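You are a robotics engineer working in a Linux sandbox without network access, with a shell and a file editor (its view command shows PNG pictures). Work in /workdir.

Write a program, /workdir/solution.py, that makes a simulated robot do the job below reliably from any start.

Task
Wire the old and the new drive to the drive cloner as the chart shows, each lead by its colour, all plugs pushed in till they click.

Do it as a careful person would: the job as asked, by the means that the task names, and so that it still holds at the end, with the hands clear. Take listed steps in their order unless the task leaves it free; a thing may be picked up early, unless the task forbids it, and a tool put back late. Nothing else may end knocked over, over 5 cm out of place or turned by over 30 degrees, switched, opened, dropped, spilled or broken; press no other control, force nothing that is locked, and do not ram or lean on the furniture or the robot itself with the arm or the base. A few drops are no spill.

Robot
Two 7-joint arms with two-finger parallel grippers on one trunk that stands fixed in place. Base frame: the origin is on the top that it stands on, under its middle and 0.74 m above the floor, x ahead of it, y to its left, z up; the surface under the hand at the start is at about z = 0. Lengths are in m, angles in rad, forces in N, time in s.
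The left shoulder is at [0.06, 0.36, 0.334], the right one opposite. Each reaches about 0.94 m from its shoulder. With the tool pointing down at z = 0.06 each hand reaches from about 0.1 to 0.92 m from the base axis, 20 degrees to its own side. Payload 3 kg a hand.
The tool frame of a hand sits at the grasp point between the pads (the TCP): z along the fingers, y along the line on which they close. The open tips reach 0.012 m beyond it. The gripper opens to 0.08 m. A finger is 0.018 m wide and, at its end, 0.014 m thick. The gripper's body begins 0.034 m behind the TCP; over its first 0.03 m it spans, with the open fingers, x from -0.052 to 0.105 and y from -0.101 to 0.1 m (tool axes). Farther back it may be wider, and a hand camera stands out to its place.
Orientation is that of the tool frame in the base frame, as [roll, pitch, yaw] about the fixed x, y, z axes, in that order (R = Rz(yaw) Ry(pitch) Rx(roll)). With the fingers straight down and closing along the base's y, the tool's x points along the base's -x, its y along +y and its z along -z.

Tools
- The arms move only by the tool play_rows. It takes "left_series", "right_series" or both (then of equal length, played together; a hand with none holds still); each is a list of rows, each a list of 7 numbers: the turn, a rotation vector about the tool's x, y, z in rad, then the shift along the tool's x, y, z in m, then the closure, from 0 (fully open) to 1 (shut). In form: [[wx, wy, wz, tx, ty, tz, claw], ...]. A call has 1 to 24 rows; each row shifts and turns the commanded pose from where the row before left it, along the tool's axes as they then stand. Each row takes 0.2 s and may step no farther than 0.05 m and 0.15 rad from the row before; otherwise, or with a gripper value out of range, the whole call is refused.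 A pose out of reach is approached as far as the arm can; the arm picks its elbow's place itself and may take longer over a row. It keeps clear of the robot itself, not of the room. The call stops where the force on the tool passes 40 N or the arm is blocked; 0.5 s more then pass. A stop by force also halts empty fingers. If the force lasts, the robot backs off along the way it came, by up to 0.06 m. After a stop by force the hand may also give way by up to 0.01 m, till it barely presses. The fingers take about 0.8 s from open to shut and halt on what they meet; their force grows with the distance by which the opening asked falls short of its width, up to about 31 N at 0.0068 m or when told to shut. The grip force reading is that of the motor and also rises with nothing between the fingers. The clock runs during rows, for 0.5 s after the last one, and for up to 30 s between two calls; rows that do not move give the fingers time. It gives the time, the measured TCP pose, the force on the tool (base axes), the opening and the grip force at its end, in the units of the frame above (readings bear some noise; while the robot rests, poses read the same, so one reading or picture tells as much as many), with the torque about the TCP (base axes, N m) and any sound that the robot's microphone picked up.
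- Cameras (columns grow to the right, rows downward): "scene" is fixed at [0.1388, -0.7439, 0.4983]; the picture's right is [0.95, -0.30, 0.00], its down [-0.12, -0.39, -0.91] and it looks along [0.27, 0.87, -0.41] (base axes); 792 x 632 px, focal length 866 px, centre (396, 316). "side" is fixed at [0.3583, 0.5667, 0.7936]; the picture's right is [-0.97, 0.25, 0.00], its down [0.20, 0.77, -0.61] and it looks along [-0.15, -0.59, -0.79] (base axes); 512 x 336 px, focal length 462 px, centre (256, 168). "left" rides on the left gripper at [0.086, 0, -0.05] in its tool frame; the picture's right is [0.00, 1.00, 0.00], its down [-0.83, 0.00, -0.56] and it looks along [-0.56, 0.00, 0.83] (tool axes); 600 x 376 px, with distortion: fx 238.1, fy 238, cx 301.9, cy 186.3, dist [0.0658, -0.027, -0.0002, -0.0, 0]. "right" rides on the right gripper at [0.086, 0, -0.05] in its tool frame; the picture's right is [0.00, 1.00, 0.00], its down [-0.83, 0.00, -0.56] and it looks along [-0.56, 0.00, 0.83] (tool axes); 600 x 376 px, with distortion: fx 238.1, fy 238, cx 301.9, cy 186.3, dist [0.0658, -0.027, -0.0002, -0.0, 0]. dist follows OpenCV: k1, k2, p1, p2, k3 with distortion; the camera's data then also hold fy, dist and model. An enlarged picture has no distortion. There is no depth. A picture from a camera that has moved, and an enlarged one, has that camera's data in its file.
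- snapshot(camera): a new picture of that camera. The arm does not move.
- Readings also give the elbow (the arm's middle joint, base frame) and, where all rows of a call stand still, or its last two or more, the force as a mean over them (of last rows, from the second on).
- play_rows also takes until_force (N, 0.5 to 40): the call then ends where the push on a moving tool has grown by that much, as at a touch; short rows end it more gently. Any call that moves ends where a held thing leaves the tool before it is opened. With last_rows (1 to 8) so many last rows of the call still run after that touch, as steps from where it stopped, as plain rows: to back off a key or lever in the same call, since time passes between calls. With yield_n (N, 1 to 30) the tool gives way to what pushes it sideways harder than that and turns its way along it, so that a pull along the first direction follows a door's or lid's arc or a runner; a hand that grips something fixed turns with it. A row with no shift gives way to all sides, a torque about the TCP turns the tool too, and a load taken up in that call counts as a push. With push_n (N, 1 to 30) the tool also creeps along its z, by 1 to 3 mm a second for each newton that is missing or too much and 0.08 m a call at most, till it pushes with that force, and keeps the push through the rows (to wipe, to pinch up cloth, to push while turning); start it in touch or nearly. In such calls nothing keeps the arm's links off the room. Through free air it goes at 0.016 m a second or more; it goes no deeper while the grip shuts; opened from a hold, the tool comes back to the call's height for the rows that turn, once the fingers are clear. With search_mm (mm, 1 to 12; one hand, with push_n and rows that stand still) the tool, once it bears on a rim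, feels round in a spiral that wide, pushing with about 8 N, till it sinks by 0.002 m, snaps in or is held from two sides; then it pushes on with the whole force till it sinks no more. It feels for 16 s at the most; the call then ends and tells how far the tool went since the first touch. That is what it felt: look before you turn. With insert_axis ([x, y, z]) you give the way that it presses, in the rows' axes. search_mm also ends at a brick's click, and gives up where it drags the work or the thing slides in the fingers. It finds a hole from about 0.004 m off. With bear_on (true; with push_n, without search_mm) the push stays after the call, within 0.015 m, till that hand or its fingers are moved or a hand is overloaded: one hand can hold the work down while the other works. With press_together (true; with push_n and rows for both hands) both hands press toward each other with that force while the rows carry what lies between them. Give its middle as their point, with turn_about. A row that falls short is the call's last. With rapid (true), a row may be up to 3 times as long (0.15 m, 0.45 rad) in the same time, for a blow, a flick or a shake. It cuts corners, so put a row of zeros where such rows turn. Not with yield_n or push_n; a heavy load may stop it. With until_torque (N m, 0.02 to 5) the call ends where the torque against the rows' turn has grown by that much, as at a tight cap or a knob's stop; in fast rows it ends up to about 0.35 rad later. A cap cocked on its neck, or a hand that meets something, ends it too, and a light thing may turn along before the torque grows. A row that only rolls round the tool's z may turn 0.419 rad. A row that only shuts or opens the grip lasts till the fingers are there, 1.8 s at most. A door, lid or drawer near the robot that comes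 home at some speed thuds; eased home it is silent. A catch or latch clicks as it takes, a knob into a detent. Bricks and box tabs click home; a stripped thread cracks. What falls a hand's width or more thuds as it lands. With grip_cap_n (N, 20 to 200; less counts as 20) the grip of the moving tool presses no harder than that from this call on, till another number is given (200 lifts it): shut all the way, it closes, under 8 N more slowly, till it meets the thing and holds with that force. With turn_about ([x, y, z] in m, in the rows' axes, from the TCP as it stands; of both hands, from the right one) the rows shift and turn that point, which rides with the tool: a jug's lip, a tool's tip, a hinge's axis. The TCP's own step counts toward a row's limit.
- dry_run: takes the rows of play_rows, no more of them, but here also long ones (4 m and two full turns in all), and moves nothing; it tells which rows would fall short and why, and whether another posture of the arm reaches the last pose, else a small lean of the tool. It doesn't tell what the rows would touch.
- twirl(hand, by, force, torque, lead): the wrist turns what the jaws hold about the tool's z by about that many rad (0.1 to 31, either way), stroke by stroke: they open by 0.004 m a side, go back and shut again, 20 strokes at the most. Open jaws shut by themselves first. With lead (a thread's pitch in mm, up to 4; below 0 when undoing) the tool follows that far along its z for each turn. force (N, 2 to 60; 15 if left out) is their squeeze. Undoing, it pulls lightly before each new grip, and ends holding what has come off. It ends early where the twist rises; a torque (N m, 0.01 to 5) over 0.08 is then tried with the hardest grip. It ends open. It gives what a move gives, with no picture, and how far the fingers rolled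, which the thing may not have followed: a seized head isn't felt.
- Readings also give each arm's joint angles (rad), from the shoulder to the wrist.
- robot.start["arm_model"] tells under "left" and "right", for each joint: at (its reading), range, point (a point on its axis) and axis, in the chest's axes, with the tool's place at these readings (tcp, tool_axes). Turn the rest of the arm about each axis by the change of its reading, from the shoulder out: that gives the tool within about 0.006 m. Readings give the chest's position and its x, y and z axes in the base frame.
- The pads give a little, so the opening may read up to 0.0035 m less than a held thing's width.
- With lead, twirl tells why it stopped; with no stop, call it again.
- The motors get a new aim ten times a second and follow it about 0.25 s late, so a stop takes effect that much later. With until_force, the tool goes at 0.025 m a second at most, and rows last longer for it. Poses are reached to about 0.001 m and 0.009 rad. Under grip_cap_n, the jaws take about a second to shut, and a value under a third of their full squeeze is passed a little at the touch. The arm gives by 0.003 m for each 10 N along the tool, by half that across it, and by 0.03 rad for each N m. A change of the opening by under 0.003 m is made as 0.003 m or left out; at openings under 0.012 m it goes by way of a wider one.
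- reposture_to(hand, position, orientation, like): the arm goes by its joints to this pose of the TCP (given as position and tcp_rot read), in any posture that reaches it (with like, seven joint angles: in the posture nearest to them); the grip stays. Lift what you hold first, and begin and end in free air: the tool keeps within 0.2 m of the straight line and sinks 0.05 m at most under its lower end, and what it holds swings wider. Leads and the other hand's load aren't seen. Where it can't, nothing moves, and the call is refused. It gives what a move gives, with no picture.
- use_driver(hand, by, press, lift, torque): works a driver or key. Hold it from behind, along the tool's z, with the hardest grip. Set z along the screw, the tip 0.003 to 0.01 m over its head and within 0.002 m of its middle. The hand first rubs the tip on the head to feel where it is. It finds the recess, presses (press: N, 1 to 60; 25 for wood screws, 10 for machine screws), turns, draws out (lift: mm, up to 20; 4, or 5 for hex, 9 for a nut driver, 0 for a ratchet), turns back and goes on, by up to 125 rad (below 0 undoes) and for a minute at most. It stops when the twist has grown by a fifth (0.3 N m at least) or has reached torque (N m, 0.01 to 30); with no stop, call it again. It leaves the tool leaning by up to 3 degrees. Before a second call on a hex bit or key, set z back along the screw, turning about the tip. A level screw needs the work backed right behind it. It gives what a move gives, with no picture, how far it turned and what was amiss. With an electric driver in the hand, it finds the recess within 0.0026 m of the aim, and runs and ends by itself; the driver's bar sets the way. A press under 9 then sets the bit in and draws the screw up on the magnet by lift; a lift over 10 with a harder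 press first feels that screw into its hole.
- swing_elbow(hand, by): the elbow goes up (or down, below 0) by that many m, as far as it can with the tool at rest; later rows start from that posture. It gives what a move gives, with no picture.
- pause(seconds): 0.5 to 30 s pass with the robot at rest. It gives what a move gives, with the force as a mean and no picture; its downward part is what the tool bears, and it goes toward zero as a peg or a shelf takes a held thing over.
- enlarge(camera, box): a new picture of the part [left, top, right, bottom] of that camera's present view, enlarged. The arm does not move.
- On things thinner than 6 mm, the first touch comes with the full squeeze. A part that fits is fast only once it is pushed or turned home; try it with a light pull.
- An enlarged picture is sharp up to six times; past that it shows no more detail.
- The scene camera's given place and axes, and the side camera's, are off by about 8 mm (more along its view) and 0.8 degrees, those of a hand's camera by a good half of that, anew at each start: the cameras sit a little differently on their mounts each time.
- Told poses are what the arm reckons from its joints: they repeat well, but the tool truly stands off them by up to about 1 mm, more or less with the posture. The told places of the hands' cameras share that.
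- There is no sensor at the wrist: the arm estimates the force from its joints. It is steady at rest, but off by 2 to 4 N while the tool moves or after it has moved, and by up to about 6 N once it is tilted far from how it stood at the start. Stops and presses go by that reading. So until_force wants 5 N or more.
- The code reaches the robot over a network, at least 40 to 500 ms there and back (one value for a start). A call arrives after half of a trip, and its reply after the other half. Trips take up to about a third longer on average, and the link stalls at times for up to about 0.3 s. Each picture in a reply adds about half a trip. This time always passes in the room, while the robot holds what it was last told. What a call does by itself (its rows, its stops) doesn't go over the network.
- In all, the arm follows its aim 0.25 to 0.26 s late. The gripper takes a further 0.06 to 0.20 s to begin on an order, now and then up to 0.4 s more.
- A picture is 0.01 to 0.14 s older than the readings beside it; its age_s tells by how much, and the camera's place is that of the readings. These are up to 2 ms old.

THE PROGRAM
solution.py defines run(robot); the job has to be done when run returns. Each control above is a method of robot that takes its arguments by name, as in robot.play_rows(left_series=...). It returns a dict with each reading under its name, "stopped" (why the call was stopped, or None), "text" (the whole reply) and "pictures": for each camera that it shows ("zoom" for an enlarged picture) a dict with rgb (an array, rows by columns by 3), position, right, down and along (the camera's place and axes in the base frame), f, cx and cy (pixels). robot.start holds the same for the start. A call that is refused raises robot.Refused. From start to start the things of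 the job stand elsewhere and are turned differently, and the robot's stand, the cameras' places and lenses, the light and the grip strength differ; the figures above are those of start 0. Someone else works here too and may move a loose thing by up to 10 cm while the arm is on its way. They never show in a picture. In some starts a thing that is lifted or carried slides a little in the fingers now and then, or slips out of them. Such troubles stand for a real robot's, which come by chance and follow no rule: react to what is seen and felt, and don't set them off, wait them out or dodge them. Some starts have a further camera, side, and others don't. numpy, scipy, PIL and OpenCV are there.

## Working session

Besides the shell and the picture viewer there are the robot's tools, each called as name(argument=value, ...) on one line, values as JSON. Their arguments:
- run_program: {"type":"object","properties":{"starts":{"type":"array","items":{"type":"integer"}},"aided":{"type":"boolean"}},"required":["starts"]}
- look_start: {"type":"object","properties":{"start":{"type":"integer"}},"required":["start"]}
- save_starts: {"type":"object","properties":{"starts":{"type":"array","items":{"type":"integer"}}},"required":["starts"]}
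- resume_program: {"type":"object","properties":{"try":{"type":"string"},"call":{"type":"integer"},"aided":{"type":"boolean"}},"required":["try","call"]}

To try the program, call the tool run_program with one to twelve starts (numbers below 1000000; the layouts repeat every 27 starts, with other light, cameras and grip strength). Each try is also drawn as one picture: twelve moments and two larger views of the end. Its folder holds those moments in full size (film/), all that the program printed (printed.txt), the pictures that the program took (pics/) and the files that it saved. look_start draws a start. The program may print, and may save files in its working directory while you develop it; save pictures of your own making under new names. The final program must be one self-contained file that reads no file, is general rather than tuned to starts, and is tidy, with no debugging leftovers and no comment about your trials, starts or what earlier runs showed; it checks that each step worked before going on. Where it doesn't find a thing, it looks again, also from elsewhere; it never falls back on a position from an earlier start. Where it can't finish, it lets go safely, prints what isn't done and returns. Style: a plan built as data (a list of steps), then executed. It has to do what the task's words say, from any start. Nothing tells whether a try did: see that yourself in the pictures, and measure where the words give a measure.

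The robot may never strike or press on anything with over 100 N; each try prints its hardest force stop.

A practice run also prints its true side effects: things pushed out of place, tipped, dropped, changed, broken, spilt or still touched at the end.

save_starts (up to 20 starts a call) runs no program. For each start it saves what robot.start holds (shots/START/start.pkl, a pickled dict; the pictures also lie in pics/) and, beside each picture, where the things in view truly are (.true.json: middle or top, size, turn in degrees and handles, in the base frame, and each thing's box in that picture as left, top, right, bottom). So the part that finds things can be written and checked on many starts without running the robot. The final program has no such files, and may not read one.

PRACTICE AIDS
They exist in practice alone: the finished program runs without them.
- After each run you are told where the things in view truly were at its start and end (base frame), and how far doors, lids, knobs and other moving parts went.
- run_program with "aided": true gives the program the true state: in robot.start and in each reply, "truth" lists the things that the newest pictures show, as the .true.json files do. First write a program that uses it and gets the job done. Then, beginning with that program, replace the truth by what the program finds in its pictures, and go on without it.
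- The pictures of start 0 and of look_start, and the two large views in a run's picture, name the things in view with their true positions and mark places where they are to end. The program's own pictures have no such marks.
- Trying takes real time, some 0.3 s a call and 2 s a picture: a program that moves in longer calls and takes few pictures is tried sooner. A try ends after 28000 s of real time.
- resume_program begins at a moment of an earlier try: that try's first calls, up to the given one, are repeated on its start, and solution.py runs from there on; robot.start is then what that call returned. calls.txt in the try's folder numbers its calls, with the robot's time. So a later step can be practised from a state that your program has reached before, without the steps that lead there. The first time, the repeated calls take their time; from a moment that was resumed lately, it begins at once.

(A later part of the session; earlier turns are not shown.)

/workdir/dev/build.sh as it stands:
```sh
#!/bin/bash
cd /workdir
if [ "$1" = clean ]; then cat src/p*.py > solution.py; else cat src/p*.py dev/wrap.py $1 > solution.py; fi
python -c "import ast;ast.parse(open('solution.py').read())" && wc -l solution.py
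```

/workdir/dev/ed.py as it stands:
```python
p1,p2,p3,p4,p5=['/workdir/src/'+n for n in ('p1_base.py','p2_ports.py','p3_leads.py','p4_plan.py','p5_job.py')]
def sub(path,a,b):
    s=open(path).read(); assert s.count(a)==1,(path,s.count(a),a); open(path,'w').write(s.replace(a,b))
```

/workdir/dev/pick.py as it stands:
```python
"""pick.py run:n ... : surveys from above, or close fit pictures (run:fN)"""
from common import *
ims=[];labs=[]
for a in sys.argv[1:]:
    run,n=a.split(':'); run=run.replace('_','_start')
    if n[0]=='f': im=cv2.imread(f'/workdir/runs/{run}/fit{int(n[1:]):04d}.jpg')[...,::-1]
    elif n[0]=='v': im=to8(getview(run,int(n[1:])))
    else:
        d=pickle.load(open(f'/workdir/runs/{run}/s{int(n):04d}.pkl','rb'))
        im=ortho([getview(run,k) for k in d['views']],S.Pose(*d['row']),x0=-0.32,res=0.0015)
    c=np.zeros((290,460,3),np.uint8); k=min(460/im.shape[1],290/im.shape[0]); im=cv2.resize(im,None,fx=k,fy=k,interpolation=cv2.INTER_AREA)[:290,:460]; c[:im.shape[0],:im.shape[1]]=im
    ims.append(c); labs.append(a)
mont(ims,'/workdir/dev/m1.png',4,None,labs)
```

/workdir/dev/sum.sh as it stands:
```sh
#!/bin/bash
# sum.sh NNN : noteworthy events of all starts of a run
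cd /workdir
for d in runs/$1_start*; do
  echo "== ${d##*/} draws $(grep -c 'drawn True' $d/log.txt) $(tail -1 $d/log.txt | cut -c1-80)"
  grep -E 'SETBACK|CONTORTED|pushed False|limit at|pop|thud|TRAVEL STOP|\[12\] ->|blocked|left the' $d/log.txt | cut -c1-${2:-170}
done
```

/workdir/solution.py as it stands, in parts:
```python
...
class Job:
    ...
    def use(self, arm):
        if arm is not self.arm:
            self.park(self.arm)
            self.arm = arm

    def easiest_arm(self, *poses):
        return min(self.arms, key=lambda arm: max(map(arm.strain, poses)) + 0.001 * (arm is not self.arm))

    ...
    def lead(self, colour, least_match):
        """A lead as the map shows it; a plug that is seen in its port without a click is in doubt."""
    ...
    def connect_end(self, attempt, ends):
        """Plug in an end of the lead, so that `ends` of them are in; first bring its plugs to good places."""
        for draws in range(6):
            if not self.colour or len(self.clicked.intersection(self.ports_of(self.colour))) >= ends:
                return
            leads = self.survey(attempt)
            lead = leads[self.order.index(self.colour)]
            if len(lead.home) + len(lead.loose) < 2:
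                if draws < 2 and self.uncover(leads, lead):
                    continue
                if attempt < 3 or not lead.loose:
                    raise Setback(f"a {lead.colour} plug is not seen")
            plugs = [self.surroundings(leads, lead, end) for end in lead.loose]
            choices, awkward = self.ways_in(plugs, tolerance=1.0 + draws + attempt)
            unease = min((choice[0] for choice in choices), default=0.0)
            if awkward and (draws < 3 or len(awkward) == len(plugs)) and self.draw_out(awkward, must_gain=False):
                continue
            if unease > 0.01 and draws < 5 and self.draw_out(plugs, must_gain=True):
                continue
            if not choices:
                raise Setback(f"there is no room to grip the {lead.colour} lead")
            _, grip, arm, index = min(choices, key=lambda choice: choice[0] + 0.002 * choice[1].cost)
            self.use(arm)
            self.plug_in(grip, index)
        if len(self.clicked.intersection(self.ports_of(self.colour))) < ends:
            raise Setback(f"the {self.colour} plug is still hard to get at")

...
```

```bash
cd /workdir && cp -r src old/src_v9 && dev/sum.sh 036 200; echo; grep -h "play .* \[7\]" runs/036_*/log.txt | cut -c1-120
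```

```text
== 036_start81001 draws 5 [506 t=787] PRINT All plugs are in.
[320 t=480]   CONTORTED right [362.6, -292.1, 201.0] [2.227, 1.014, -1.951, 2.791, 0.962, 1.307, -0.45]
[475 t=748]   CONTORTED right [397.8, -76.7, 199.8] [2.704, 0.361, -1.909, 2.642, 0.452, 0.55, 0.398]
== 036_start81002 draws 9 [632 t=892] PRINT All plugs are in.
[586 t=833]   pushed False short [-0.3, 0.2, 1.3]
== 036_start81009 draws 11 [687 t=990] PRINT All plugs are in.
[409 t=572] SETBACK in connect_end a blue plug is not seen
== 036_start81015 draws 12 [703 t=1002] PRINT All plugs are in.
== 036_start81019 draws 6 [535 t=877] PRINT All plugs are in.
[378 t=604]   CONTORTED right [362.1, -297.8, 200.2] [2.398, 0.757, -2.117, 2.826, 0.742, 1.091, -0.363]
[504 t=832]   CONTORTED right [398.6, -74.9, 198.6] [2.693, 0.309, -1.925, 2.609, 0.391, 0.604, 0.442]
== 036_start81020 draws 9 [652 t=1094] PRINT All plugs are in.
[428 t=702]   CONTORTED right [364.3, -330.4, 199.5] [2.328, 0.733, -2.142, 2.831, 0.693, 1.07, -0.44]
[548 t=915] SETBACK in plug_in the blue plug has slid too far between the fingers
== 036_start81022 draws 7 [563 t=844] PRINT All plugs are in.
== 036_start81026 draws 7 [565 t=849] PRINT All plugs are in.
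[409 t=602]   CONTORTED right [363.5, -305.0, 200.0] [2.382, 0.754, -2.119, 2.827, 0.733, 1.082, -0.393]

[184 t=236]   play right [7] -> row 6 (right hand): TOUCH None [269.5, 232.4, 16.5] F [1.3, 0.2, 2.2] w 0.016 []
[89 t=106]   play right [7] -> row 3 (right hand): TOUCH None [206.5, 74.3, 17.3] F [-1.7, -1.5, 0.7] w 0.0239 []
[146 t=184]   play right [7] -> row 2 (right hand): TOUCH None [165.5, -45.6, 17.1] F [0.3, 0.2, 0.2] w 0.0238 []
[179 t=231]   play left [7] -> row 6 (left hand): TOUCH None [162.2, -68.3, 16.3] F [-0.2, -0.4, 1.0] w 0.0242 []
[302 t=424]   play left [7] -> row 5 (left hand): TOUCH None [169.8, -65.1, 16.2] F [-0.2, 0.7, 1.3] w 0.0023 []
[352 t=491]   play left [7] -> row 6 (left hand): TOUCH None [192.9, -84.5, 16.3] F [-1.0, -0.3, 3.0] w 0.0164 []
[355 t=497]   play left [7] -> row 2 (left hand): TOUCH None [224.2, -4.7, 22.8] F [-1.0, -0.4, 2.2] w 0.0027 []
[383 t=536]   play left [7] -> row 5 (left hand): TOUCH None [291.8, -32.3, 16.8] F [0.0, 0.0, 0.3] w 0.016 []
[91 t=125]   play right [7] -> row 5 (right hand): TOUCH None [299.4, 15.2, 17.1] F [-1.0, -0.1, -0.1] w 0.0238 []
[581 t=978]   play left [7] -> row 6 (left hand): TOUCH None [235.7, -122.2, 16.8] F [1.2, 0.4, 1.4] w 0.0162 []
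[341 t=498]   play right [7] -> row 2 (right hand): TOUCH None [336.4, -343.7, 14.9] F [0.9, -1.1, 1.0] w 0.0161 []
[496 t=749]   play left [7] -> row 4 (left hand): TOUCH None [233.7, -116.2, 17.2] F [-3.6, 0.2, 0.8] w 0.0158 []
```

```bash
cd /workdir && grep -E 'survey|blue \[' runs/036_start81009/log.txt | grep -v option | awk -F'[][ ]' '$2<=470' | cut -c1-150 | tail -42; echo; grep -v '\]        ' runs/036_start81020/log.txt | awk -F'[][ ]' '$2>=530 && $2<=600' | cut -c1-200; cd dev && python pick.py 036_81009:409 036_81009:v409 036_81009:v406 036_81009:v400 036_81020:f548 2>&1 | tail -3
```

```text
[106 t=123]        blue [372.4, -310.2, 5.3] yaw 33 pitch 3 roll 4 m0.98
[106 t=123]        blue [420.3, -386.0, 6.0] yaw 33 pitch 1 roll 9 m0.77
[133 t=162] survey right [124, 127, 130, 133]
[133 t=162]        blue [372.1, -310.3, 5.0] yaw 34 pitch 2 roll 4 m0.98
[133 t=162]        blue [420.3, -386.0, 5.6] yaw 33 pitch 1 roll 9 m0.76
[160 t=200] survey right [151, 154, 157, 160]
[160 t=200]        blue [372.3, -310.2, 5.1] yaw 34 pitch 3 roll 3 m0.98
[160 t=200]        blue [420.1, -386.0, 6.1] yaw 33 pitch 1 roll 9 m0.77
[188 t=239] survey right [179, 182, 185, 188]
[188 t=239]        blue [372.3, -310.0, 5.2] yaw 33 pitch 3 roll 4 m0.98
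[188 t=239]        blue [420.2, -385.8, 6.0] yaw 33 pitch 2 roll 8 m0.77
[220 t=286] survey right [211, 214, 217, 220]
[220 t=286]        blue [372.4, -310.4, 5.0] yaw 33 pitch 3 roll 4 m0.99
[220 t=286]        blue [420.4, -386.2, 5.7] yaw 32 pitch 1 roll 9 m0.78
[253 t=335] survey right [244, 247, 250, 253]
[253 t=335]        blue [372.1, -310.4, 5.0] yaw 33 pitch 3 roll 5 m0.99
[253 t=335]        blue [420.1, -386.4, 5.3] yaw 33 pitch 1 roll 9 m0.77
[284 t=385] survey right [275, 278, 281, 284]
[284 t=385]        blue [372.4, -310.4, 5.0] yaw 34 pitch 3 roll 4 m0.96
[284 t=385]        blue [420.4, -386.3, 5.7] yaw 33 pitch 1 roll 8 m0.78
[319 t=440] survey left [310, 313, 316, 319]
[319 t=440]        blue [372.6, -309.3, 5.4] yaw 34 pitch 2 roll 4 m0.97
[319 t=440]        blue [411.0, -394.1, 6.9] yaw -109 pitch -17 roll 31 m0.46
[346 t=478] survey left [337, 340, 343, 346]
[346 t=478]        blue [372.7, -309.1, 5.7] yaw 33 pitch 1 roll 4 m0.96
[346 t=478]        blue [411.9, -385.1, 14.4] yaw -78 pitch -44 roll 17 m0.50
[377 t=524] survey left [368, 371, 374, 377]
[377 t=524]        blue [372.5, -309.2, 5.3] yaw 33 pitch 2 roll 5 m0.97
[377 t=524]        blue [360.0, -313.6, 5.0] yaw -172 pitch -10 roll -13 m0.42
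[409 t=572] survey left [400, 403, 406, 409]
[409 t=572]        blue [372.4, -309.2, 5.8] yaw 33 pitch 2 roll 4 m0.98
[409 t=572]        blue [410.9, -393.1, 7.2] yaw -106 pitch -23 roll 30 m0.48
[421 t=586] survey left [412, 415, 418, 421]
[421 t=586]        blue [372.2, -308.5, 6.7] yaw 34 pitch 2 roll 5 m0.97
[421 t=586]        blue [417.3, -382.2, 9.5] yaw 53 pitch 14 roll 4 m0.64
[423 t=594] take right blue [372.2, -308.5, 6.7] yaw 34 pitch 2 roll 5 m0.97 tool [346.9, -324.5, 12.5] yaw 15 lean -0 clash 0.0 cost 0.8 slack 0.010 
[426 t=597]   fit 426 blue [371.0, -310.4, 5.6] yaw 32 pitch -1 roll -0 m1.00 moved [-2.1, -0.9, -1.0]
[452 t=632] survey right [443, 446, 449, 452]
[452 t=632]        blue [363.0, -266.5, 5.0] yaw 2 pitch -1 roll 2 m0.95
[452 t=632]        blue [398.4, -374.4, 5.0] yaw -10 pitch -4 roll 2 m0.89
[452 t=632] take right blue [398.4, -374.4, 5.0] yaw -10 pitch -4 roll 2 m0.89 tool [354.0, -368.8, 12.5] yaw -3 lean -0 clash 0.0 cost 0.9 slack 0.02
[455 t=640]   fit 455 blue [397.3, -374.1, 4.8] yaw -8 pitch 0 roll -1 m1.00 moved [-1.1, 0.0, -0.3]

[536 t=883] survey left [527, 530, 533, 536]
[536 t=883]   ways [(4, 'unease 0.000 clash 0.5', 'left')] awkward []
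[536 t=883] PLUG into 4
[536 t=883] take left blue [244.1, -185.4, 5.0] yaw 49 pitch 1 roll 4 m0.96 tool [238.9, -191.5, 13.3] yaw 43 lean 5 clash 0.5 cost 0.9 slack 0.000 strain 0.013
[539 t=891]   fit 539 blue [243.9, -184.5, 4.8] yaw 49 pitch 1 roll 0 m1.00 moved [0.5, 0.7, -0.3]
[543 t=899]   took w 0.0162 [238.7, -190.4, 13.4] yaw 42 lean 5 [1.602, 0.691, -0.312, 2.035, 0.265, 0.494, 1.852]
[548 t=915]   fit 548 blue [390.0, -75.3, 37.6] yaw 2 pitch -0 roll 1 m1.00 moved [6.7, 0.1, 0.0]
[548 t=915]   hold [-13.7, 0.1, 9.6] pitch -3.9 rim None
[548 t=915] SETBACK in plug_in the blue plug has slid too far between the fingers
[555 t=935] == connect blue 2 attempt 1
[569 t=952] survey left [560, 563, 566, 569]
[569 t=952]   ways [] awkward [0]
[569 t=952] DRAW [('blue', 0)] False
[569 t=952] take left blue [247.5, -178.1, 5.5] yaw 65 pitch 2 roll 0 m0.98 tool [245.8, -181.7, 17.0] yaw -115 lean 6 clash 0.0 cost 1.8 slack 0.000 strain 0.000
[572 t=960]   fit 572 blue [246.4, -178.1, 4.7] yaw 65 pitch -1 roll 0 m1.00 moved [-0.5, 1.1, -0.8]
[577 t=968]   took w 0.0162 [244.6, -182.0, 16.9] yaw -115 lean 6 [1.189, 0.621, 0.052, 2.142, 0.148, 0.304, -0.922]
[581 t=978]   play left [7] -> row 6 (left hand): TOUCH None [235.7, -122.2, 16.8] F [1.2, 0.4, 1.4] w 0.0162 []
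[585 t=983]   drawn True [235.7, -121.8, 94.2] yaw -128 lean 6
[598 t=1001] survey left [589, 592, 595, 598]
[598 t=1001]   ways [(4, 'unease 0.000 clash 0.0', 'right')] awkward []
[600 t=1009] PLUG into 4
[600 t=1009] take right blue [239.1, -118.5, 5.9] yaw 76 pitch 4 roll 3 m0.99 tool [238.1, -122.3, 13.3] yaw 76 lean 8 clash 0.0 cost 0.0 slack 0.000 strain 0.017
```

View /workdir/dev/m1.png

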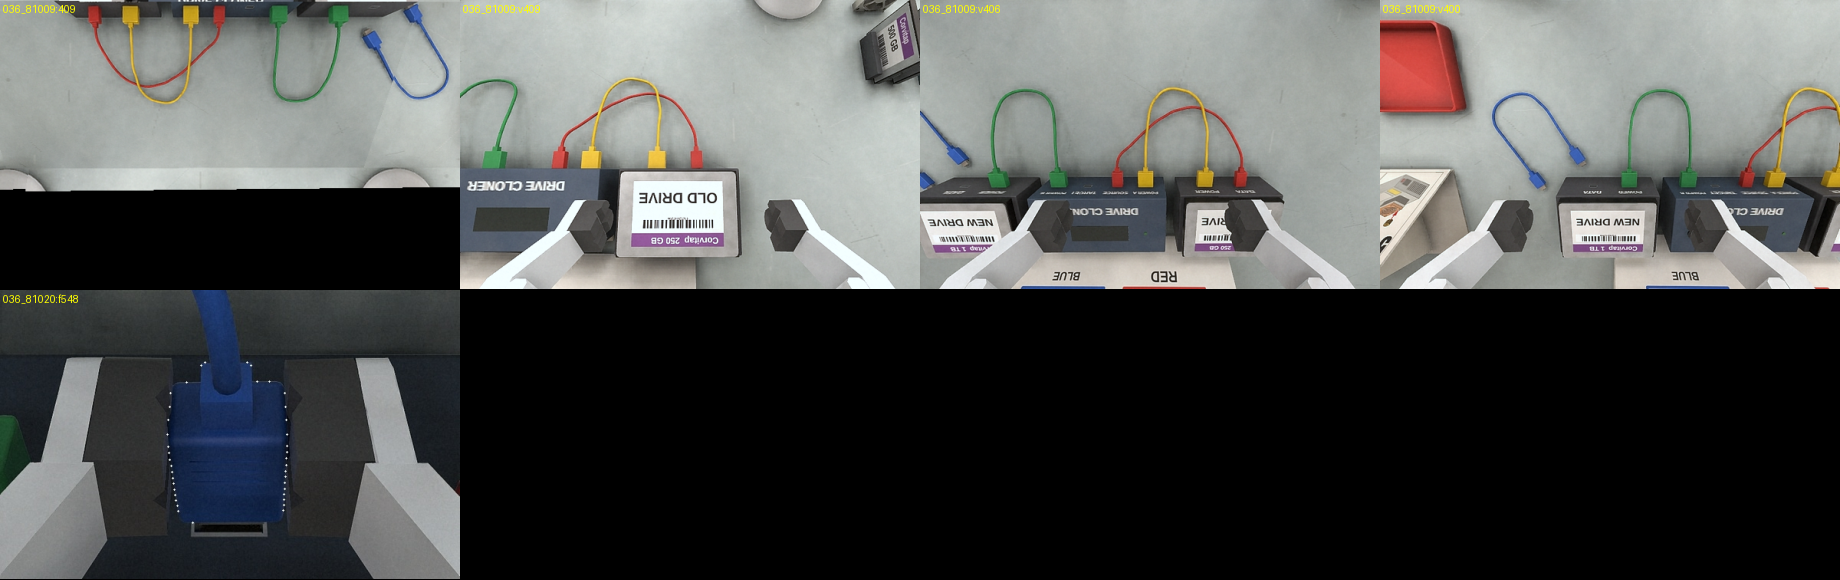

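```bash
cd /workdir/dev && python - <<'E'
from ed import *
sub(p5,'''    def easiest_arm(self, *poses):
''','''    def change_arms(self):
        self.use(next(arm for arm in self.arms if arm is not self.arm))

    def easiest_arm(self, *poses):
''')
sub(p5,'''                if attempt < 3 or not lead.loose:
''','''                if attempt < 3 or not lead.loose:
                    self.change_arms()
''')
E
cd /workdir && dev/build.sh clean && awk 'length>120' solution.py | wc -l && md5sum solution.py && cp -r src old/src_v10
```

```text
1478 solution.py
0
1d8338744daca7cc5c3fab1ca308c5c3  solution.py
```

run_program(starts=[270009,270004,270007,270008,270010,270011,270013,270016,270017,270018,270024,270014])

```text
start 270009: the program ran to its end; ended at 903 s after 650 calls; force stops 0; side effects: none; picture: runs/037_start270009/film.png
truly, at the start (base frame, m): yellow power lead middle [0.197, 0.03, 0.003]; yellow plug middle [0.3, 0.032, 0.005], turned -114.0 degrees; yellow plug middle [0.263, -0.05, 0.005], turned -114.0 degrees; red data lead middle [0.29, 0.095, 0.003]; red plug middle [0.386, 0.109, 0.005], turned -101.0 degrees; red plug middle [0.369, 0.021, 0.005], turned -101.0 degrees; blue data lead middle [0.318, -0.397, 0.003]; blue plug middle [0.372, -0.31, 0.005], turned -58.0 degrees; blue plug middle [0.42, -0.386, 0.005], turned -58.0 degrees; green power lead middle [0.292, -0.112, 0.003]; green plug middle [0.371, -0.045, 0.005], turned -75.0 degrees; green plug middle [0.393, -0.132, 0.005], turned -75.0 degrees; wiring chart middle [0.64, -0.033, 0.133], turned -91.0 degrees; leaflet middle [0.494, -0.75, 0.133], turned -90.0 degrees
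truly, at the end (base frame, m): yellow power lead middle [0.311, 0.071, 0.023]; yellow plug middle [0.402, 0.12, 0.036], turned -90.0 degrees; yellow plug middle [0.402, 0.022, 0.036], turned -90.0 degrees; red data lead middle [0.325, 0.083, 0.024]; red plug middle [0.402, 0.18, 0.037], turned -89.0 degrees; red plug middle [0.402, -0.024, 0.036], turned -91.0 degrees; blue data lead middle [0.323, -0.178, 0.027]; blue plug middle [0.402, -0.076, 0.036], turned -88.0 degrees; blue plug middle [0.402, -0.28, 0.037], turned -90.0 degrees; green power lead middle [0.312, -0.17, 0.021]; green plug middle [0.402, -0.122, 0.036], turned -90.0 degrees; green plug middle [0.402, -0.22, 0.037], turned -91.0 degrees; thumb nut middle [0.235, -0.746, 0.102], turned -90.0 degrees; thumb nut middle [0.195, -0.706, 0.102], turned -90.0 degrees; fan guard middle [0.215, -0.726, 0.091], turned -90.0 degrees; new filter middle [0.215, -0.726, 0.083], turned -90.0 degrees
All plugs are in.

start 270004: the program ran to its end; ended at 755 s after 509 calls; force stops 0; side effects: none; picture: runs/037_start270004/film.png
truly, at the start (base frame, m): yellow power lead middle [0.254, 0.071, 0.003]; yellow plug middle [0.35, 0.109, 0.005], turned -94.0 degrees; yellow plug middle [0.344, 0.019, 0.005], turned -94.0 degrees; red data lead middle [0.251, 0.249, 0.003]; red plug middle [0.352, 0.232, 0.005], turned -126.0 degrees; red plug middle [0.3, 0.158, 0.005], turned -126.0 degrees; blue data lead middle [0.192, -0.147, 0.004]; blue plug middle [0.294, -0.148, 0.005], turned -118.0 degrees; blue plug middle [0.255, -0.229, 0.005], turned -116.0 degrees; green power lead middle [0.219, -0.103, 0.003]; green plug middle [0.27, -0.014, 0.005], turned -56.0 degrees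; green plug middle [0.322, -0.088, 0.005], turned -57.0 degrees; wiring chart middle [0.64, 0.018, 0.133], turned -88.0 degrees
truly, at the end (base frame, m): yellow power lead middle [0.312, 0.121, 0.019]; yellow plug middle [0.402, 0.17, 0.036], turned -90.0 degrees; yellow plug middle [0.402, 0.072, 0.036], turned -90.0 degrees; red data lead middle [0.325, 0.129, 0.026]; red plug middle [0.402, 0.23, 0.036], turned -89.0 degrees; red plug middle [0.402, 0.025, 0.036], turned -90.0 degrees; blue data lead middle [0.324, -0.127, 0.024]; blue plug middle [0.402, -0.025, 0.036], turned -89.0 degrees; blue plug middle [0.402, -0.23, 0.036], turned -91.0 degrees; green power lead middle [0.311, -0.12, 0.024]; green plug middle [0.402, -0.072, 0.037], turned -90.0 degrees; green plug middle [0.402, -0.17, 0.036], turned -90.0 degrees; thumb nut middle [0.235, -0.696, 0.102], turned -90.0 degrees; thumb nut middle [0.195, -0.656, 0.102], turned -90.0 degrees; fan guard middle [0.215, -0.676, 0.091], turned -90.0 degrees; new filter middle [0.215, -0.676, 0.083], turned -90.0 degrees
All plugs are in.

start 270007: the program ran to its end; ended at 759 s after 504 calls; force stops 0; side effects: none; picture: runs/037_start270007/film.png
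truly, at the start (base frame, m): yellow power lead middle [0.243, 0.044, 0.003]; yellow plug middle [0.343, 0.068, 0.005], turned -103.0 degrees; yellow plug middle [0.323, -0.02, 0.005], turned -103.0 degrees; red data lead middle [0.293, 0.168, 0.003]; red plug middle [0.375, 0.229, 0.005], turned -80.0 degrees; red plug middle [0.392, 0.14, 0.005], turned -80.0 degrees; blue data lead middle [0.285, -0.158, 0.003]; blue plug middle [0.388, -0.168, 0.005], turned -122.0 degrees; blue plug middle [0.341, -0.245, 0.005], turned -122.0 degrees; green power lead middle [0.248, -0.114, 0.004]; green plug middle [0.35, -0.103, 0.005], turned -109.0 degrees; green plug middle [0.32, -0.187, 0.005], turned -110.0 degrees; wiring chart middle [0.644, -0.05, 0.133], turned -90.0 degrees
truly, at the end (base frame, m): yellow power lead middle [0.312, 0.071, 0.019]; yellow plug middle [0.402, 0.12, 0.036], turned -90.0 degrees; yellow plug middle [0.402, 0.022, 0.036], turned -90.0 degrees; red data lead middle [0.324, 0.077, 0.026]; red plug middle [0.402, 0.18, 0.036], turned -90.0 degrees; red plug middle [0.402, -0.025, 0.036], turned -90.0 degrees; blue data lead middle [0.324, -0.177, 0.027]; blue plug middle [0.402, -0.075, 0.036], turned -89.0 degrees; blue plug middle [0.402, -0.28, 0.036], turned -90.0 degrees; green power lead middle [0.312, -0.17, 0.02]; green plug middle [0.402, -0.122, 0.036], turned -90.0 degrees; green plug middle [0.402, -0.22, 0.036], turned -90.0 degrees; thumb nut middle [0.235, -0.746, 0.102], turned -90.0 degrees; thumb nut middle [0.195, -0.706, 0.102], turned -90.0 degrees; fan guard middle [0.215, -0.726, 0.091], turned -90.0 degrees; new filter middle [0.215, -0.726, 0.083], turned -90.0 degrees
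All plugs are in.

start 270008: the program ran to its end; ended at 733 s after 528 calls; force stops 0; side effects: none; picture: runs/037_start270008/film.png
truly, at the start (base frame, m): yellow power lead middle [0.219, 0.102, 0.003]; yellow plug middle [0.319, 0.126, 0.005], turned -102.0 degrees; yellow plug middle [0.3, 0.038, 0.005], turned -102.0 degrees; red data lead middle [0.134, 0.164, 0.003]; red plug middle [0.233, 0.193, 0.005], turned -100.0 degrees; red plug middle [0.218, 0.103, 0.006], turned -100.0 degrees; blue data lead middle [0.111, -0.149, 0.003]; blue plug middle [0.177, -0.069, 0.005], turned -65.0 degrees; blue plug middle [0.212, -0.149, 0.005], turned -63.0 degrees; green power lead middle [0.204, -0.061, 0.003]; green plug middle [0.293, -0.01, 0.005], turned -85.0 degrees; green plug middle [0.299, -0.1, 0.005], turned -86.0 degrees; wiring chart middle [0.594, -0.014, 0.133], turned -89.0 degrees
truly, at the end (base frame, m): yellow power lead middle [0.262, 0.121, 0.019]; yellow plug middle [0.352, 0.17, 0.036], turned -90.0 degrees; yellow plug middle [0.352, 0.072, 0.036], turned -90.0 degrees; red data lead middle [0.274, 0.127, 0.026]; red plug middle [0.352, 0.23, 0.036], turned -90.0 degrees; red plug middle [0.352, 0.025, 0.036], turned -90.0 degrees; blue data lead middle [0.274, -0.127, 0.027]; blue plug middle [0.352, -0.025, 0.036], turned -90.0 degrees; blue plug middle [0.352, -0.23, 0.036], turned -91.0 degrees; green power lead middle [0.262, -0.118, 0.02]; green plug middle [0.352, -0.072, 0.036], turned -90.0 degrees; green plug middle [0.352, -0.17, 0.036], turned -90.0 degrees; thumb nut middle [0.185, -0.696, 0.102], turned -90.0 degrees; fan guard middle [0.165, -0.676, 0.091], turned -90.0 degrees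; new filter middle [0.165, -0.676, 0.083], turned -90.0 degrees; leaflet middle [0.444, -0.7, 0.133], turned -90.0 degrees
All plugs are in.

start 270010: the program ran to its end; ended at 794 s after 532 calls; force stops 0; side effects: none; picture: runs/037_start270010/film.png
truly, at the start (base frame, m): yellow power lead middle [0.277, 0.057, 0.003]; yellow plug middle [0.37, 0.102, 0.005], turned -90.0 degrees; yellow plug middle [0.37, 0.012, 0.005], turned -90.0 degrees; red data lead middle [0.231, 0.233, 0.003]; red plug middle [0.312, 0.295, 0.005], turned -78.0 degrees; red plug middle [0.331, 0.207, 0.005], turned -78.0 degrees; blue data lead middle [0.276, -0.176, 0.006]; blue plug middle [0.356, -0.109, 0.005], turned -77.0 degrees; blue plug middle [0.375, -0.197, 0.005], turned -77.0 degrees; green power lead middle [0.196, -0.091, 0.003]; green plug middle [0.288, -0.043, 0.005], turned -88.0 degrees; green plug middle [0.29, -0.133, 0.005], turned -88.0 degrees; wiring chart middle [0.646, 0.0, 0.133], turned -90.0 degrees
truly, at the end (base frame, m): yellow power lead middle [0.312, 0.121, 0.02]; yellow plug middle [0.402, 0.17, 0.036], turned -90.0 degrees; yellow plug middle [0.402, 0.072, 0.036], turned -90.0 degrees; red data lead middle [0.325, 0.13, 0.027]; red plug middle [0.402, 0.23, 0.036], turned -89.0 degrees; red plug middle [0.402, 0.025, 0.037], turned -90.0 degrees; blue data lead middle [0.325, -0.129, 0.024]; blue plug middle [0.402, -0.025, 0.036], turned -89.0 degrees; blue plug middle [0.402, -0.23, 0.036], turned -91.0 degrees; green power lead middle [0.311, -0.12, 0.027]; green plug middle [0.402, -0.072, 0.036], turned -90.0 degrees; green plug middle [0.402, -0.17, 0.036], turned -90.0 degrees; thumb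 nut middle [0.235, -0.696, 0.102], turned -90.0 degrees; thumb nut middle [0.195, -0.656, 0.102], turned -90.0 degrees; fan guard middle [0.215, -0.676, 0.091], turned -90.0 degrees; new filter middle [0.215, -0.676, 0.083], turned -90.0 degrees
All plugs are in.

start 270011: the program ran to its end; ended at 729 s after 529 calls; force stops 0; side effects: none; picture: runs/037_start270011/film.png
truly, at the start (base frame, m): yellow power lead middle [0.208, -0.028, 0.003]; yellow plug middle [0.263, 0.059, 0.005], turned -58.0 degrees; yellow plug middle [0.31, -0.018, 0.005], turned -58.0 degrees; red data lead middle [0.309, 0.256, 0.003]; red plug middle [0.411, 0.253, 0.005], turned -118.0 degrees; red plug middle [0.37, 0.173, 0.005], turned -117.0 degrees; blue data lead middle [0.286, -0.176, 0.003]; blue plug middle [0.365, -0.111, 0.005], turned -76.0 degrees; blue plug middle [0.387, -0.198, 0.005], turned -76.0 degrees; green power lead middle [0.188, -0.097, 0.005]; green plug middle [0.289, -0.074, 0.005], turned -102.0 degrees; green plug middle [0.267, -0.16, 0.005], turned -100.0 degrees; wiring chart middle [0.644, -0.05, 0.133], turned -90.0 degrees; red scrap tray middle [0.23, -0.565, 0.013], turned -90.0 degrees
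truly, at the end (base frame, m): yellow power lead middle [0.312, 0.071, 0.02]; yellow plug middle [0.402, 0.12, 0.036], turned -90.0 degrees; yellow plug middle [0.402, 0.022, 0.036], turned -90.0 degrees; red data lead middle [0.325, 0.078, 0.027]; red plug middle [0.402, 0.18, 0.036], turned -89.0 degrees; red plug middle [0.402, -0.025, 0.037], turned -90.0 degrees; blue data lead middle [0.324, -0.177, 0.022]; blue plug middle [0.402, -0.075, 0.036], turned -89.0 degrees; blue plug middle [0.402, -0.279, 0.036], turned -92.0 degrees; green power lead middle [0.312, -0.168, 0.021]; green plug middle [0.402, -0.122, 0.036], turned -90.0 degrees; green plug middle [0.402, -0.22, 0.036], turned -90.0 degrees; thumb nut middle [0.235, -0.746, 0.102], turned -90.0 degrees; thumb nut middle [0.195, -0.706, 0.102], turned -90.0 degrees; fan guard middle [0.215, -0.726, 0.091], turned -90.0 degrees; new filter middle [0.215, -0.726, 0.083], turned -90.0 degrees
All plugs are in.

start 270013: the program ran to its end; ended at 1030 s after 600 calls; force stops 0; side effects: none; picture: runs/037_start270013/film.png
truly, at the start (base frame, m): yellow power lead middle [0.296, 0.076, 0.008]; yellow plug middle [0.387, 0.115, 0.005], turned -88.0 degrees; yellow plug middle [0.383, 0.025, 0.005], turned -90.0 degrees; red data lead middle [0.293, 0.287, 0.003]; red plug middle [0.39, 0.321, 0.005], turned -96.0 degrees; red plug middle [0.38, 0.231, 0.005], turned -96.0 degrees; blue data lead middle [0.19, -0.027, 0.003]; blue plug middle [0.283, -0.028, 0.005], turned -122.0 degrees; blue plug middle [0.258, -0.116, 0.005], turned -125.0 degrees; green power lead middle [0.22, 0.071, 0.003]; green plug middle [0.318, 0.108, 0.005], turned -90.0 degrees;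 green plug middle [0.307, 0.022, 0.005], turned -93.0 degrees; wiring chart middle [0.644, 0.05, 0.133], turned -90.0 degrees
truly, at the end (base frame, m): yellow power lead middle [0.316, 0.175, 0.022]; yellow plug middle [0.402, 0.22, 0.036], turned -90.0 degrees; yellow plug middle [0.402, 0.122, 0.036], turned -90.0 degrees; red data lead middle [0.323, 0.176, 0.03]; red plug middle [0.402, 0.28, 0.036], turned -90.0 degrees; red plug middle [0.402, 0.075, 0.036], turned -90.0 degrees; blue data lead middle [0.324, -0.077, 0.023]; blue plug middle [0.402, 0.025, 0.036], turned -89.0 degrees; blue plug middle [0.402, -0.18, 0.036], turned -91.0 degrees; green power lead middle [0.312, -0.071, 0.022]; green plug middle [0.402, -0.022, 0.036], turned -90.0 degrees; green plug middle [0.402, -0.12, 0.036], turned -90.0 degrees; thumb nut middle [0.235, -0.646, 0.102], turned -90.0 degrees; thumb nut middle [0.195, -0.606, 0.102], turned -90.0 degrees; fan guard middle [0.215, -0.626, 0.091], turned -90.0 degrees; new filter middle [0.215, -0.626, 0.083], turned -90.0 degrees
All plugs are in.

start 270016: the program ran to its end; ended at 585 s after 414 calls; force stops 0; side effects: none; picture: runs/037_start270016/film.png
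truly, at the start (base frame, m): yellow power lead middle [0.222, 0.027, 0.003]; yellow plug middle [0.313, 0.078, 0.005], turned -81.0 degrees; yellow plug middle [0.315, -0.002, 0.005], turned -80.0 degrees; red data lead middle [0.148, 0.194, 0.003]; red plug middle [0.25, 0.182, 0.005], turned -122.0 degrees; red plug middle [0.202, 0.106, 0.005], turned -122.0 degrees; blue data lead middle [0.268, -0.15, 0.003]; blue plug middle [0.368, -0.172, 0.005], turned -128.0 degrees; blue plug middle [0.313, -0.243, 0.005], turned -128.0 degrees; green power lead middle [0.202, -0.082, 0.004]; green plug middle [0.297, -0.064, 0.005], turned -107.0 degrees; green plug middle [0.286, -0.149, 0.005], turned -106.0 degrees; wiring chart middle [0.64, -0.033, 0.133], turned -90.0 degrees
truly, at the end (base frame, m): yellow power lead middle [0.312, 0.071, 0.02]; yellow plug middle [0.402, 0.12, 0.036], turned -90.0 degrees; yellow plug middle [0.402, 0.022, 0.036], turned -90.0 degrees; red data lead middle [0.324, 0.077, 0.028]; red plug middle [0.402, 0.18, 0.036], turned -89.0 degrees; red plug middle [0.402, -0.025, 0.037], turned -90.0 degrees; blue data lead middle [0.326, -0.176, 0.018]; blue plug middle [0.402, -0.076, 0.036], turned -88.0 degrees; blue plug middle [0.402, -0.279, 0.036], turned -92.0 degrees; green power lead middle [0.312, -0.17, 0.02]; green plug middle [0.402, -0.122, 0.036], turned -90.0 degrees; green plug middle [0.402, -0.22, 0.036], turned -90.0 degrees; thumb nut middle [0.235, -0.746, 0.102], turned -90.0 degrees; thumb nut middle [0.195, -0.706, 0.102], turned -90.0 degrees; fan guard middle [0.215, -0.726, 0.091], turned -90.0 degrees; new filter middle [0.215, -0.726, 0.083], turned -90.0 degrees
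All plugs are in.

start 270017: the program ran to its end; ended at 975 s after 628 calls; force stops 0; side effects: none; picture: runs/037_start270017/film.png
truly, at the start (base frame, m): yellow power lead middle [0.288, -0.083, 0.003]; yellow plug middle [0.379, -0.036, 0.005], turned -88.0 degrees; yellow plug middle [0.382, -0.126, 0.005], turned -88.0 degrees; red data lead middle [0.27, 0.06, 0.003]; red plug middle [0.323, 0.148, 0.005], turned -57.0 degrees; red plug middle [0.372, 0.072, 0.005], turned -57.0 degrees; blue data lead middle [0.281, -0.318, 0.003]; blue plug middle [0.37, -0.265, 0.005], turned -85.0 degrees; blue plug middle [0.377, -0.355, 0.005], turned -85.0 degrees; green power lead middle [0.205, -0.099, 0.004]; green plug middle [0.301, -0.061, 0.006], turned -94.0 degrees; green plug middle [0.294, -0.151, 0.005], turned -94.0 degrees; wiring chart middle [0.643, -0.058, 0.133], turned -89.0 degrees
truly, at the end (base frame, m): yellow power lead middle [0.315, 0.058, 0.021]; yellow plug middle [0.402, 0.12, 0.036], turned -90.0 degrees; yellow plug middle [0.402, 0.022, 0.036], turned -90.0 degrees; red data lead middle [0.325, 0.076, 0.02]; red plug middle [0.402, 0.179, 0.036], turned -87.0 degrees; red plug middle [0.402, -0.025, 0.036], turned -91.0 degrees; blue data lead middle [0.324, -0.177, 0.025]; blue plug middle [0.402, -0.075, 0.036], turned -90.0 degrees; blue plug middle [0.402, -0.28, 0.036], turned -90.0 degrees; green power lead middle [0.318, -0.147, 0.019]; green plug middle [0.402, -0.121, 0.036], turned -94.0 degrees; green plug middle [0.402, -0.22, 0.036], turned -90.0 degrees; thumb nut middle [0.235, -0.746, 0.102], turned -90.0 degrees; thumb nut middle [0.195, -0.706, 0.102], turned -90.0 degrees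; fan guard middle [0.215, -0.726, 0.091], turned -90.0 degrees; new filter middle [0.215, -0.726, 0.083], turned -90.0 degrees
All plugs are in.

start 270018: the program ran to its end; ended at 1021 s after 671 calls; force stops 0; side effects: none; picture: runs/037_start270018/film.png
truly, at the start (base frame, m): yellow power lead middle [0.208, 0.063, 0.003]; yellow plug middle [0.286, 0.13, 0.005], turned -75.0 degrees; yellow plug middle [0.309, 0.043, 0.005], turned -75.0 degrees; red data lead middle [0.294, 0.204, 0.003]; red plug middle [0.394, 0.228, 0.005], turned -103.0 degrees; red plug middle [0.374, 0.14, 0.005], turned -103.0 degrees; blue data lead middle [0.278, -0.212, 0.003]; blue plug middle [0.38, -0.2, 0.005], turned -109.0 degrees; blue plug middle [0.351, -0.285, 0.005], turned -109.0 degrees; green power lead middle [0.275, -0.014, 0.003]; green plug middle [0.368, 0.04, 0.005], turned -92.0 degrees; green plug middle [0.364, -0.05, 0.005], turned -92.0 degrees; wiring chart middle [0.646, -0.016, 0.133], turned -89.0 degrees
truly, at the end (base frame, m): yellow power lead middle [0.313, 0.12, 0.021]; yellow plug middle [0.402, 0.17, 0.036], turned -90.0 degrees; yellow plug middle [0.402, 0.072, 0.036], turned -89.0 degrees; red data lead middle [0.325, 0.128, 0.022]; red plug middle [0.402, 0.23, 0.036], turned -89.0 degrees; red plug middle [0.402, 0.025, 0.036], turned -91.0 degrees; blue data lead middle [0.324, -0.127, 0.026]; blue plug middle [0.402, -0.025, 0.036], turned -90.0 degrees; blue plug middle [0.402, -0.23, 0.036], turned -92.0 degrees; green power lead middle [0.313, -0.13, 0.019]; green plug middle [0.402, -0.072, 0.036], turned -90.0 degrees; green plug middle [0.402, -0.17, 0.036], turned -90.0 degrees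; thumb nut middle [0.235, -0.696, 0.102], turned -90.0 degrees; thumb nut middle [0.195, -0.656, 0.102], turned -90.0 degrees; fan guard middle [0.215, -0.676, 0.091], turned -90.0 degrees; new filter middle [0.215, -0.676, 0.083], turned -90.0 degrees
All plugs are in.

start 270024: the program ran to its end; ended at 661 s after 468 calls; force stops 0; side effects: none; picture: runs/037_start270024/film.png
truly, at the start (base frame, m): yellow power lead middle [0.192, 0.118, 0.004]; yellow plug middle [0.277, 0.177, 0.005], turned -81.0 degrees; yellow plug middle [0.29, 0.083, 0.005], turned -83.0 degrees; red data lead middle [0.254, 0.186, 0.003]; red plug middle [0.344, 0.235, 0.005], turned -88.0 degrees; red plug middle [0.349, 0.146, 0.005], turned -86.0 degrees; blue data lead middle [0.274, -0.223, 0.003]; blue plug middle [0.343, -0.147, 0.005], turned -69.0 degrees; blue plug middle [0.376, -0.231, 0.005], turned -69.0 degrees; green power lead middle [0.22, -0.01, 0.003]; green plug middle [0.312, 0.037, 0.005], turned -88.0 degrees; green plug middle [0.314, -0.053, 0.005], turned -88.0 degrees; wiring chart middle [0.645, 0.052, 0.133], turned -90.0 degrees
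truly, at the end (base frame, m): yellow power lead middle [0.312, 0.169, 0.021]; yellow plug middle [0.402, 0.22, 0.036], turned -90.0 degrees; yellow plug middle [0.402, 0.122, 0.036], turned -90.0 degrees; red data lead middle [0.325, 0.177, 0.022]; red plug middle [0.402, 0.28, 0.036], turned -88.0 degrees; red plug middle [0.402, 0.076, 0.036], turned -91.0 degrees; blue data lead middle [0.324, -0.077, 0.028]; blue plug middle [0.402, 0.025, 0.037], turned -90.0 degrees; blue plug middle [0.402, -0.18, 0.036], turned -91.0 degrees; green power lead middle [0.312, -0.071, 0.021]; green plug middle [0.402, -0.022, 0.036], turned -90.0 degrees; green plug middle [0.402, -0.12, 0.036], turned -90.0 degrees; thumb nut middle [0.235, -0.646, 0.102], turned -90.0 degrees; thumb nut middle [0.195, -0.606, 0.102], turned -90.0 degrees; fan guard middle [0.215, -0.626, 0.091], turned -90.0 degrees; new filter middle [0.215, -0.626, 0.083], turned -90.0 degrees
All plugs are in.

start 270014: the program ran to its end; ended at 832 s after 562 calls; force stops 0; side effects: none; picture: runs/037_start270014/film.png
truly, at the start (base frame, m): yellow power lead middle [0.166, -0.014, 0.003]; yellow plug middle [0.244, 0.053, 0.005], turned -75.0 degrees; yellow plug middle [0.267, -0.034, 0.005], turned -75.0 degrees; red data lead middle [0.196, 0.163, 0.003]; red plug middle [0.262, 0.242, 0.005], turned -66.0 degrees; red plug middle [0.299, 0.16, 0.005], turned -66.0 degrees; blue data lead middle [0.191, -0.193, 0.003]; blue plug middle [0.278, -0.137, 0.005], turned -83.0 degrees; blue plug middle [0.288, -0.226, 0.005], turned -83.0 degrees; green power lead middle [0.246, -0.064, 0.004]; green plug middle [0.338, -0.022, 0.005], turned -91.0 degrees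; green plug middle [0.336, -0.112, 0.005], turned -91.0 degrees; wiring chart middle [0.598, -0.038, 0.133], turned -90.0 degrees; leaflet middle [0.444, -0.75, 0.133], turned -90.0 degrees
truly, at the end (base frame, m): yellow power lead middle [0.262, 0.072, 0.019]; yellow plug middle [0.352, 0.12, 0.036], turned -90.0 degrees; yellow plug middle [0.352, 0.022, 0.036], turned -91.0 degrees; red data lead middle [0.274, 0.077, 0.026]; red plug middle [0.352, 0.18, 0.036], turned -89.0 degrees; red plug middle [0.352, -0.025, 0.036], turned -90.0 degrees; blue data lead middle [0.274, -0.177, 0.023]; blue plug middle [0.352, -0.075, 0.036], turned -89.0 degrees; blue plug middle [0.352, -0.28, 0.036], turned -91.0 degrees; green power lead middle [0.262, -0.168, 0.023]; green plug middle [0.352, -0.122, 0.036], turned -90.0 degrees; green plug middle [0.353, -0.22, 0.036], turned -90.0 degrees; thumb nut middle [0.185, -0.746, 0.102], turned -90.0 degrees; thumb nut middle [0.145, -0.706, 0.102], turned -90.0 degrees; fan guard middle [0.165, -0.726, 0.091], turned -90.0 degrees; new filter middle [0.165, -0.726, 0.083], turned -90.0 degrees
All plugs are in.
```

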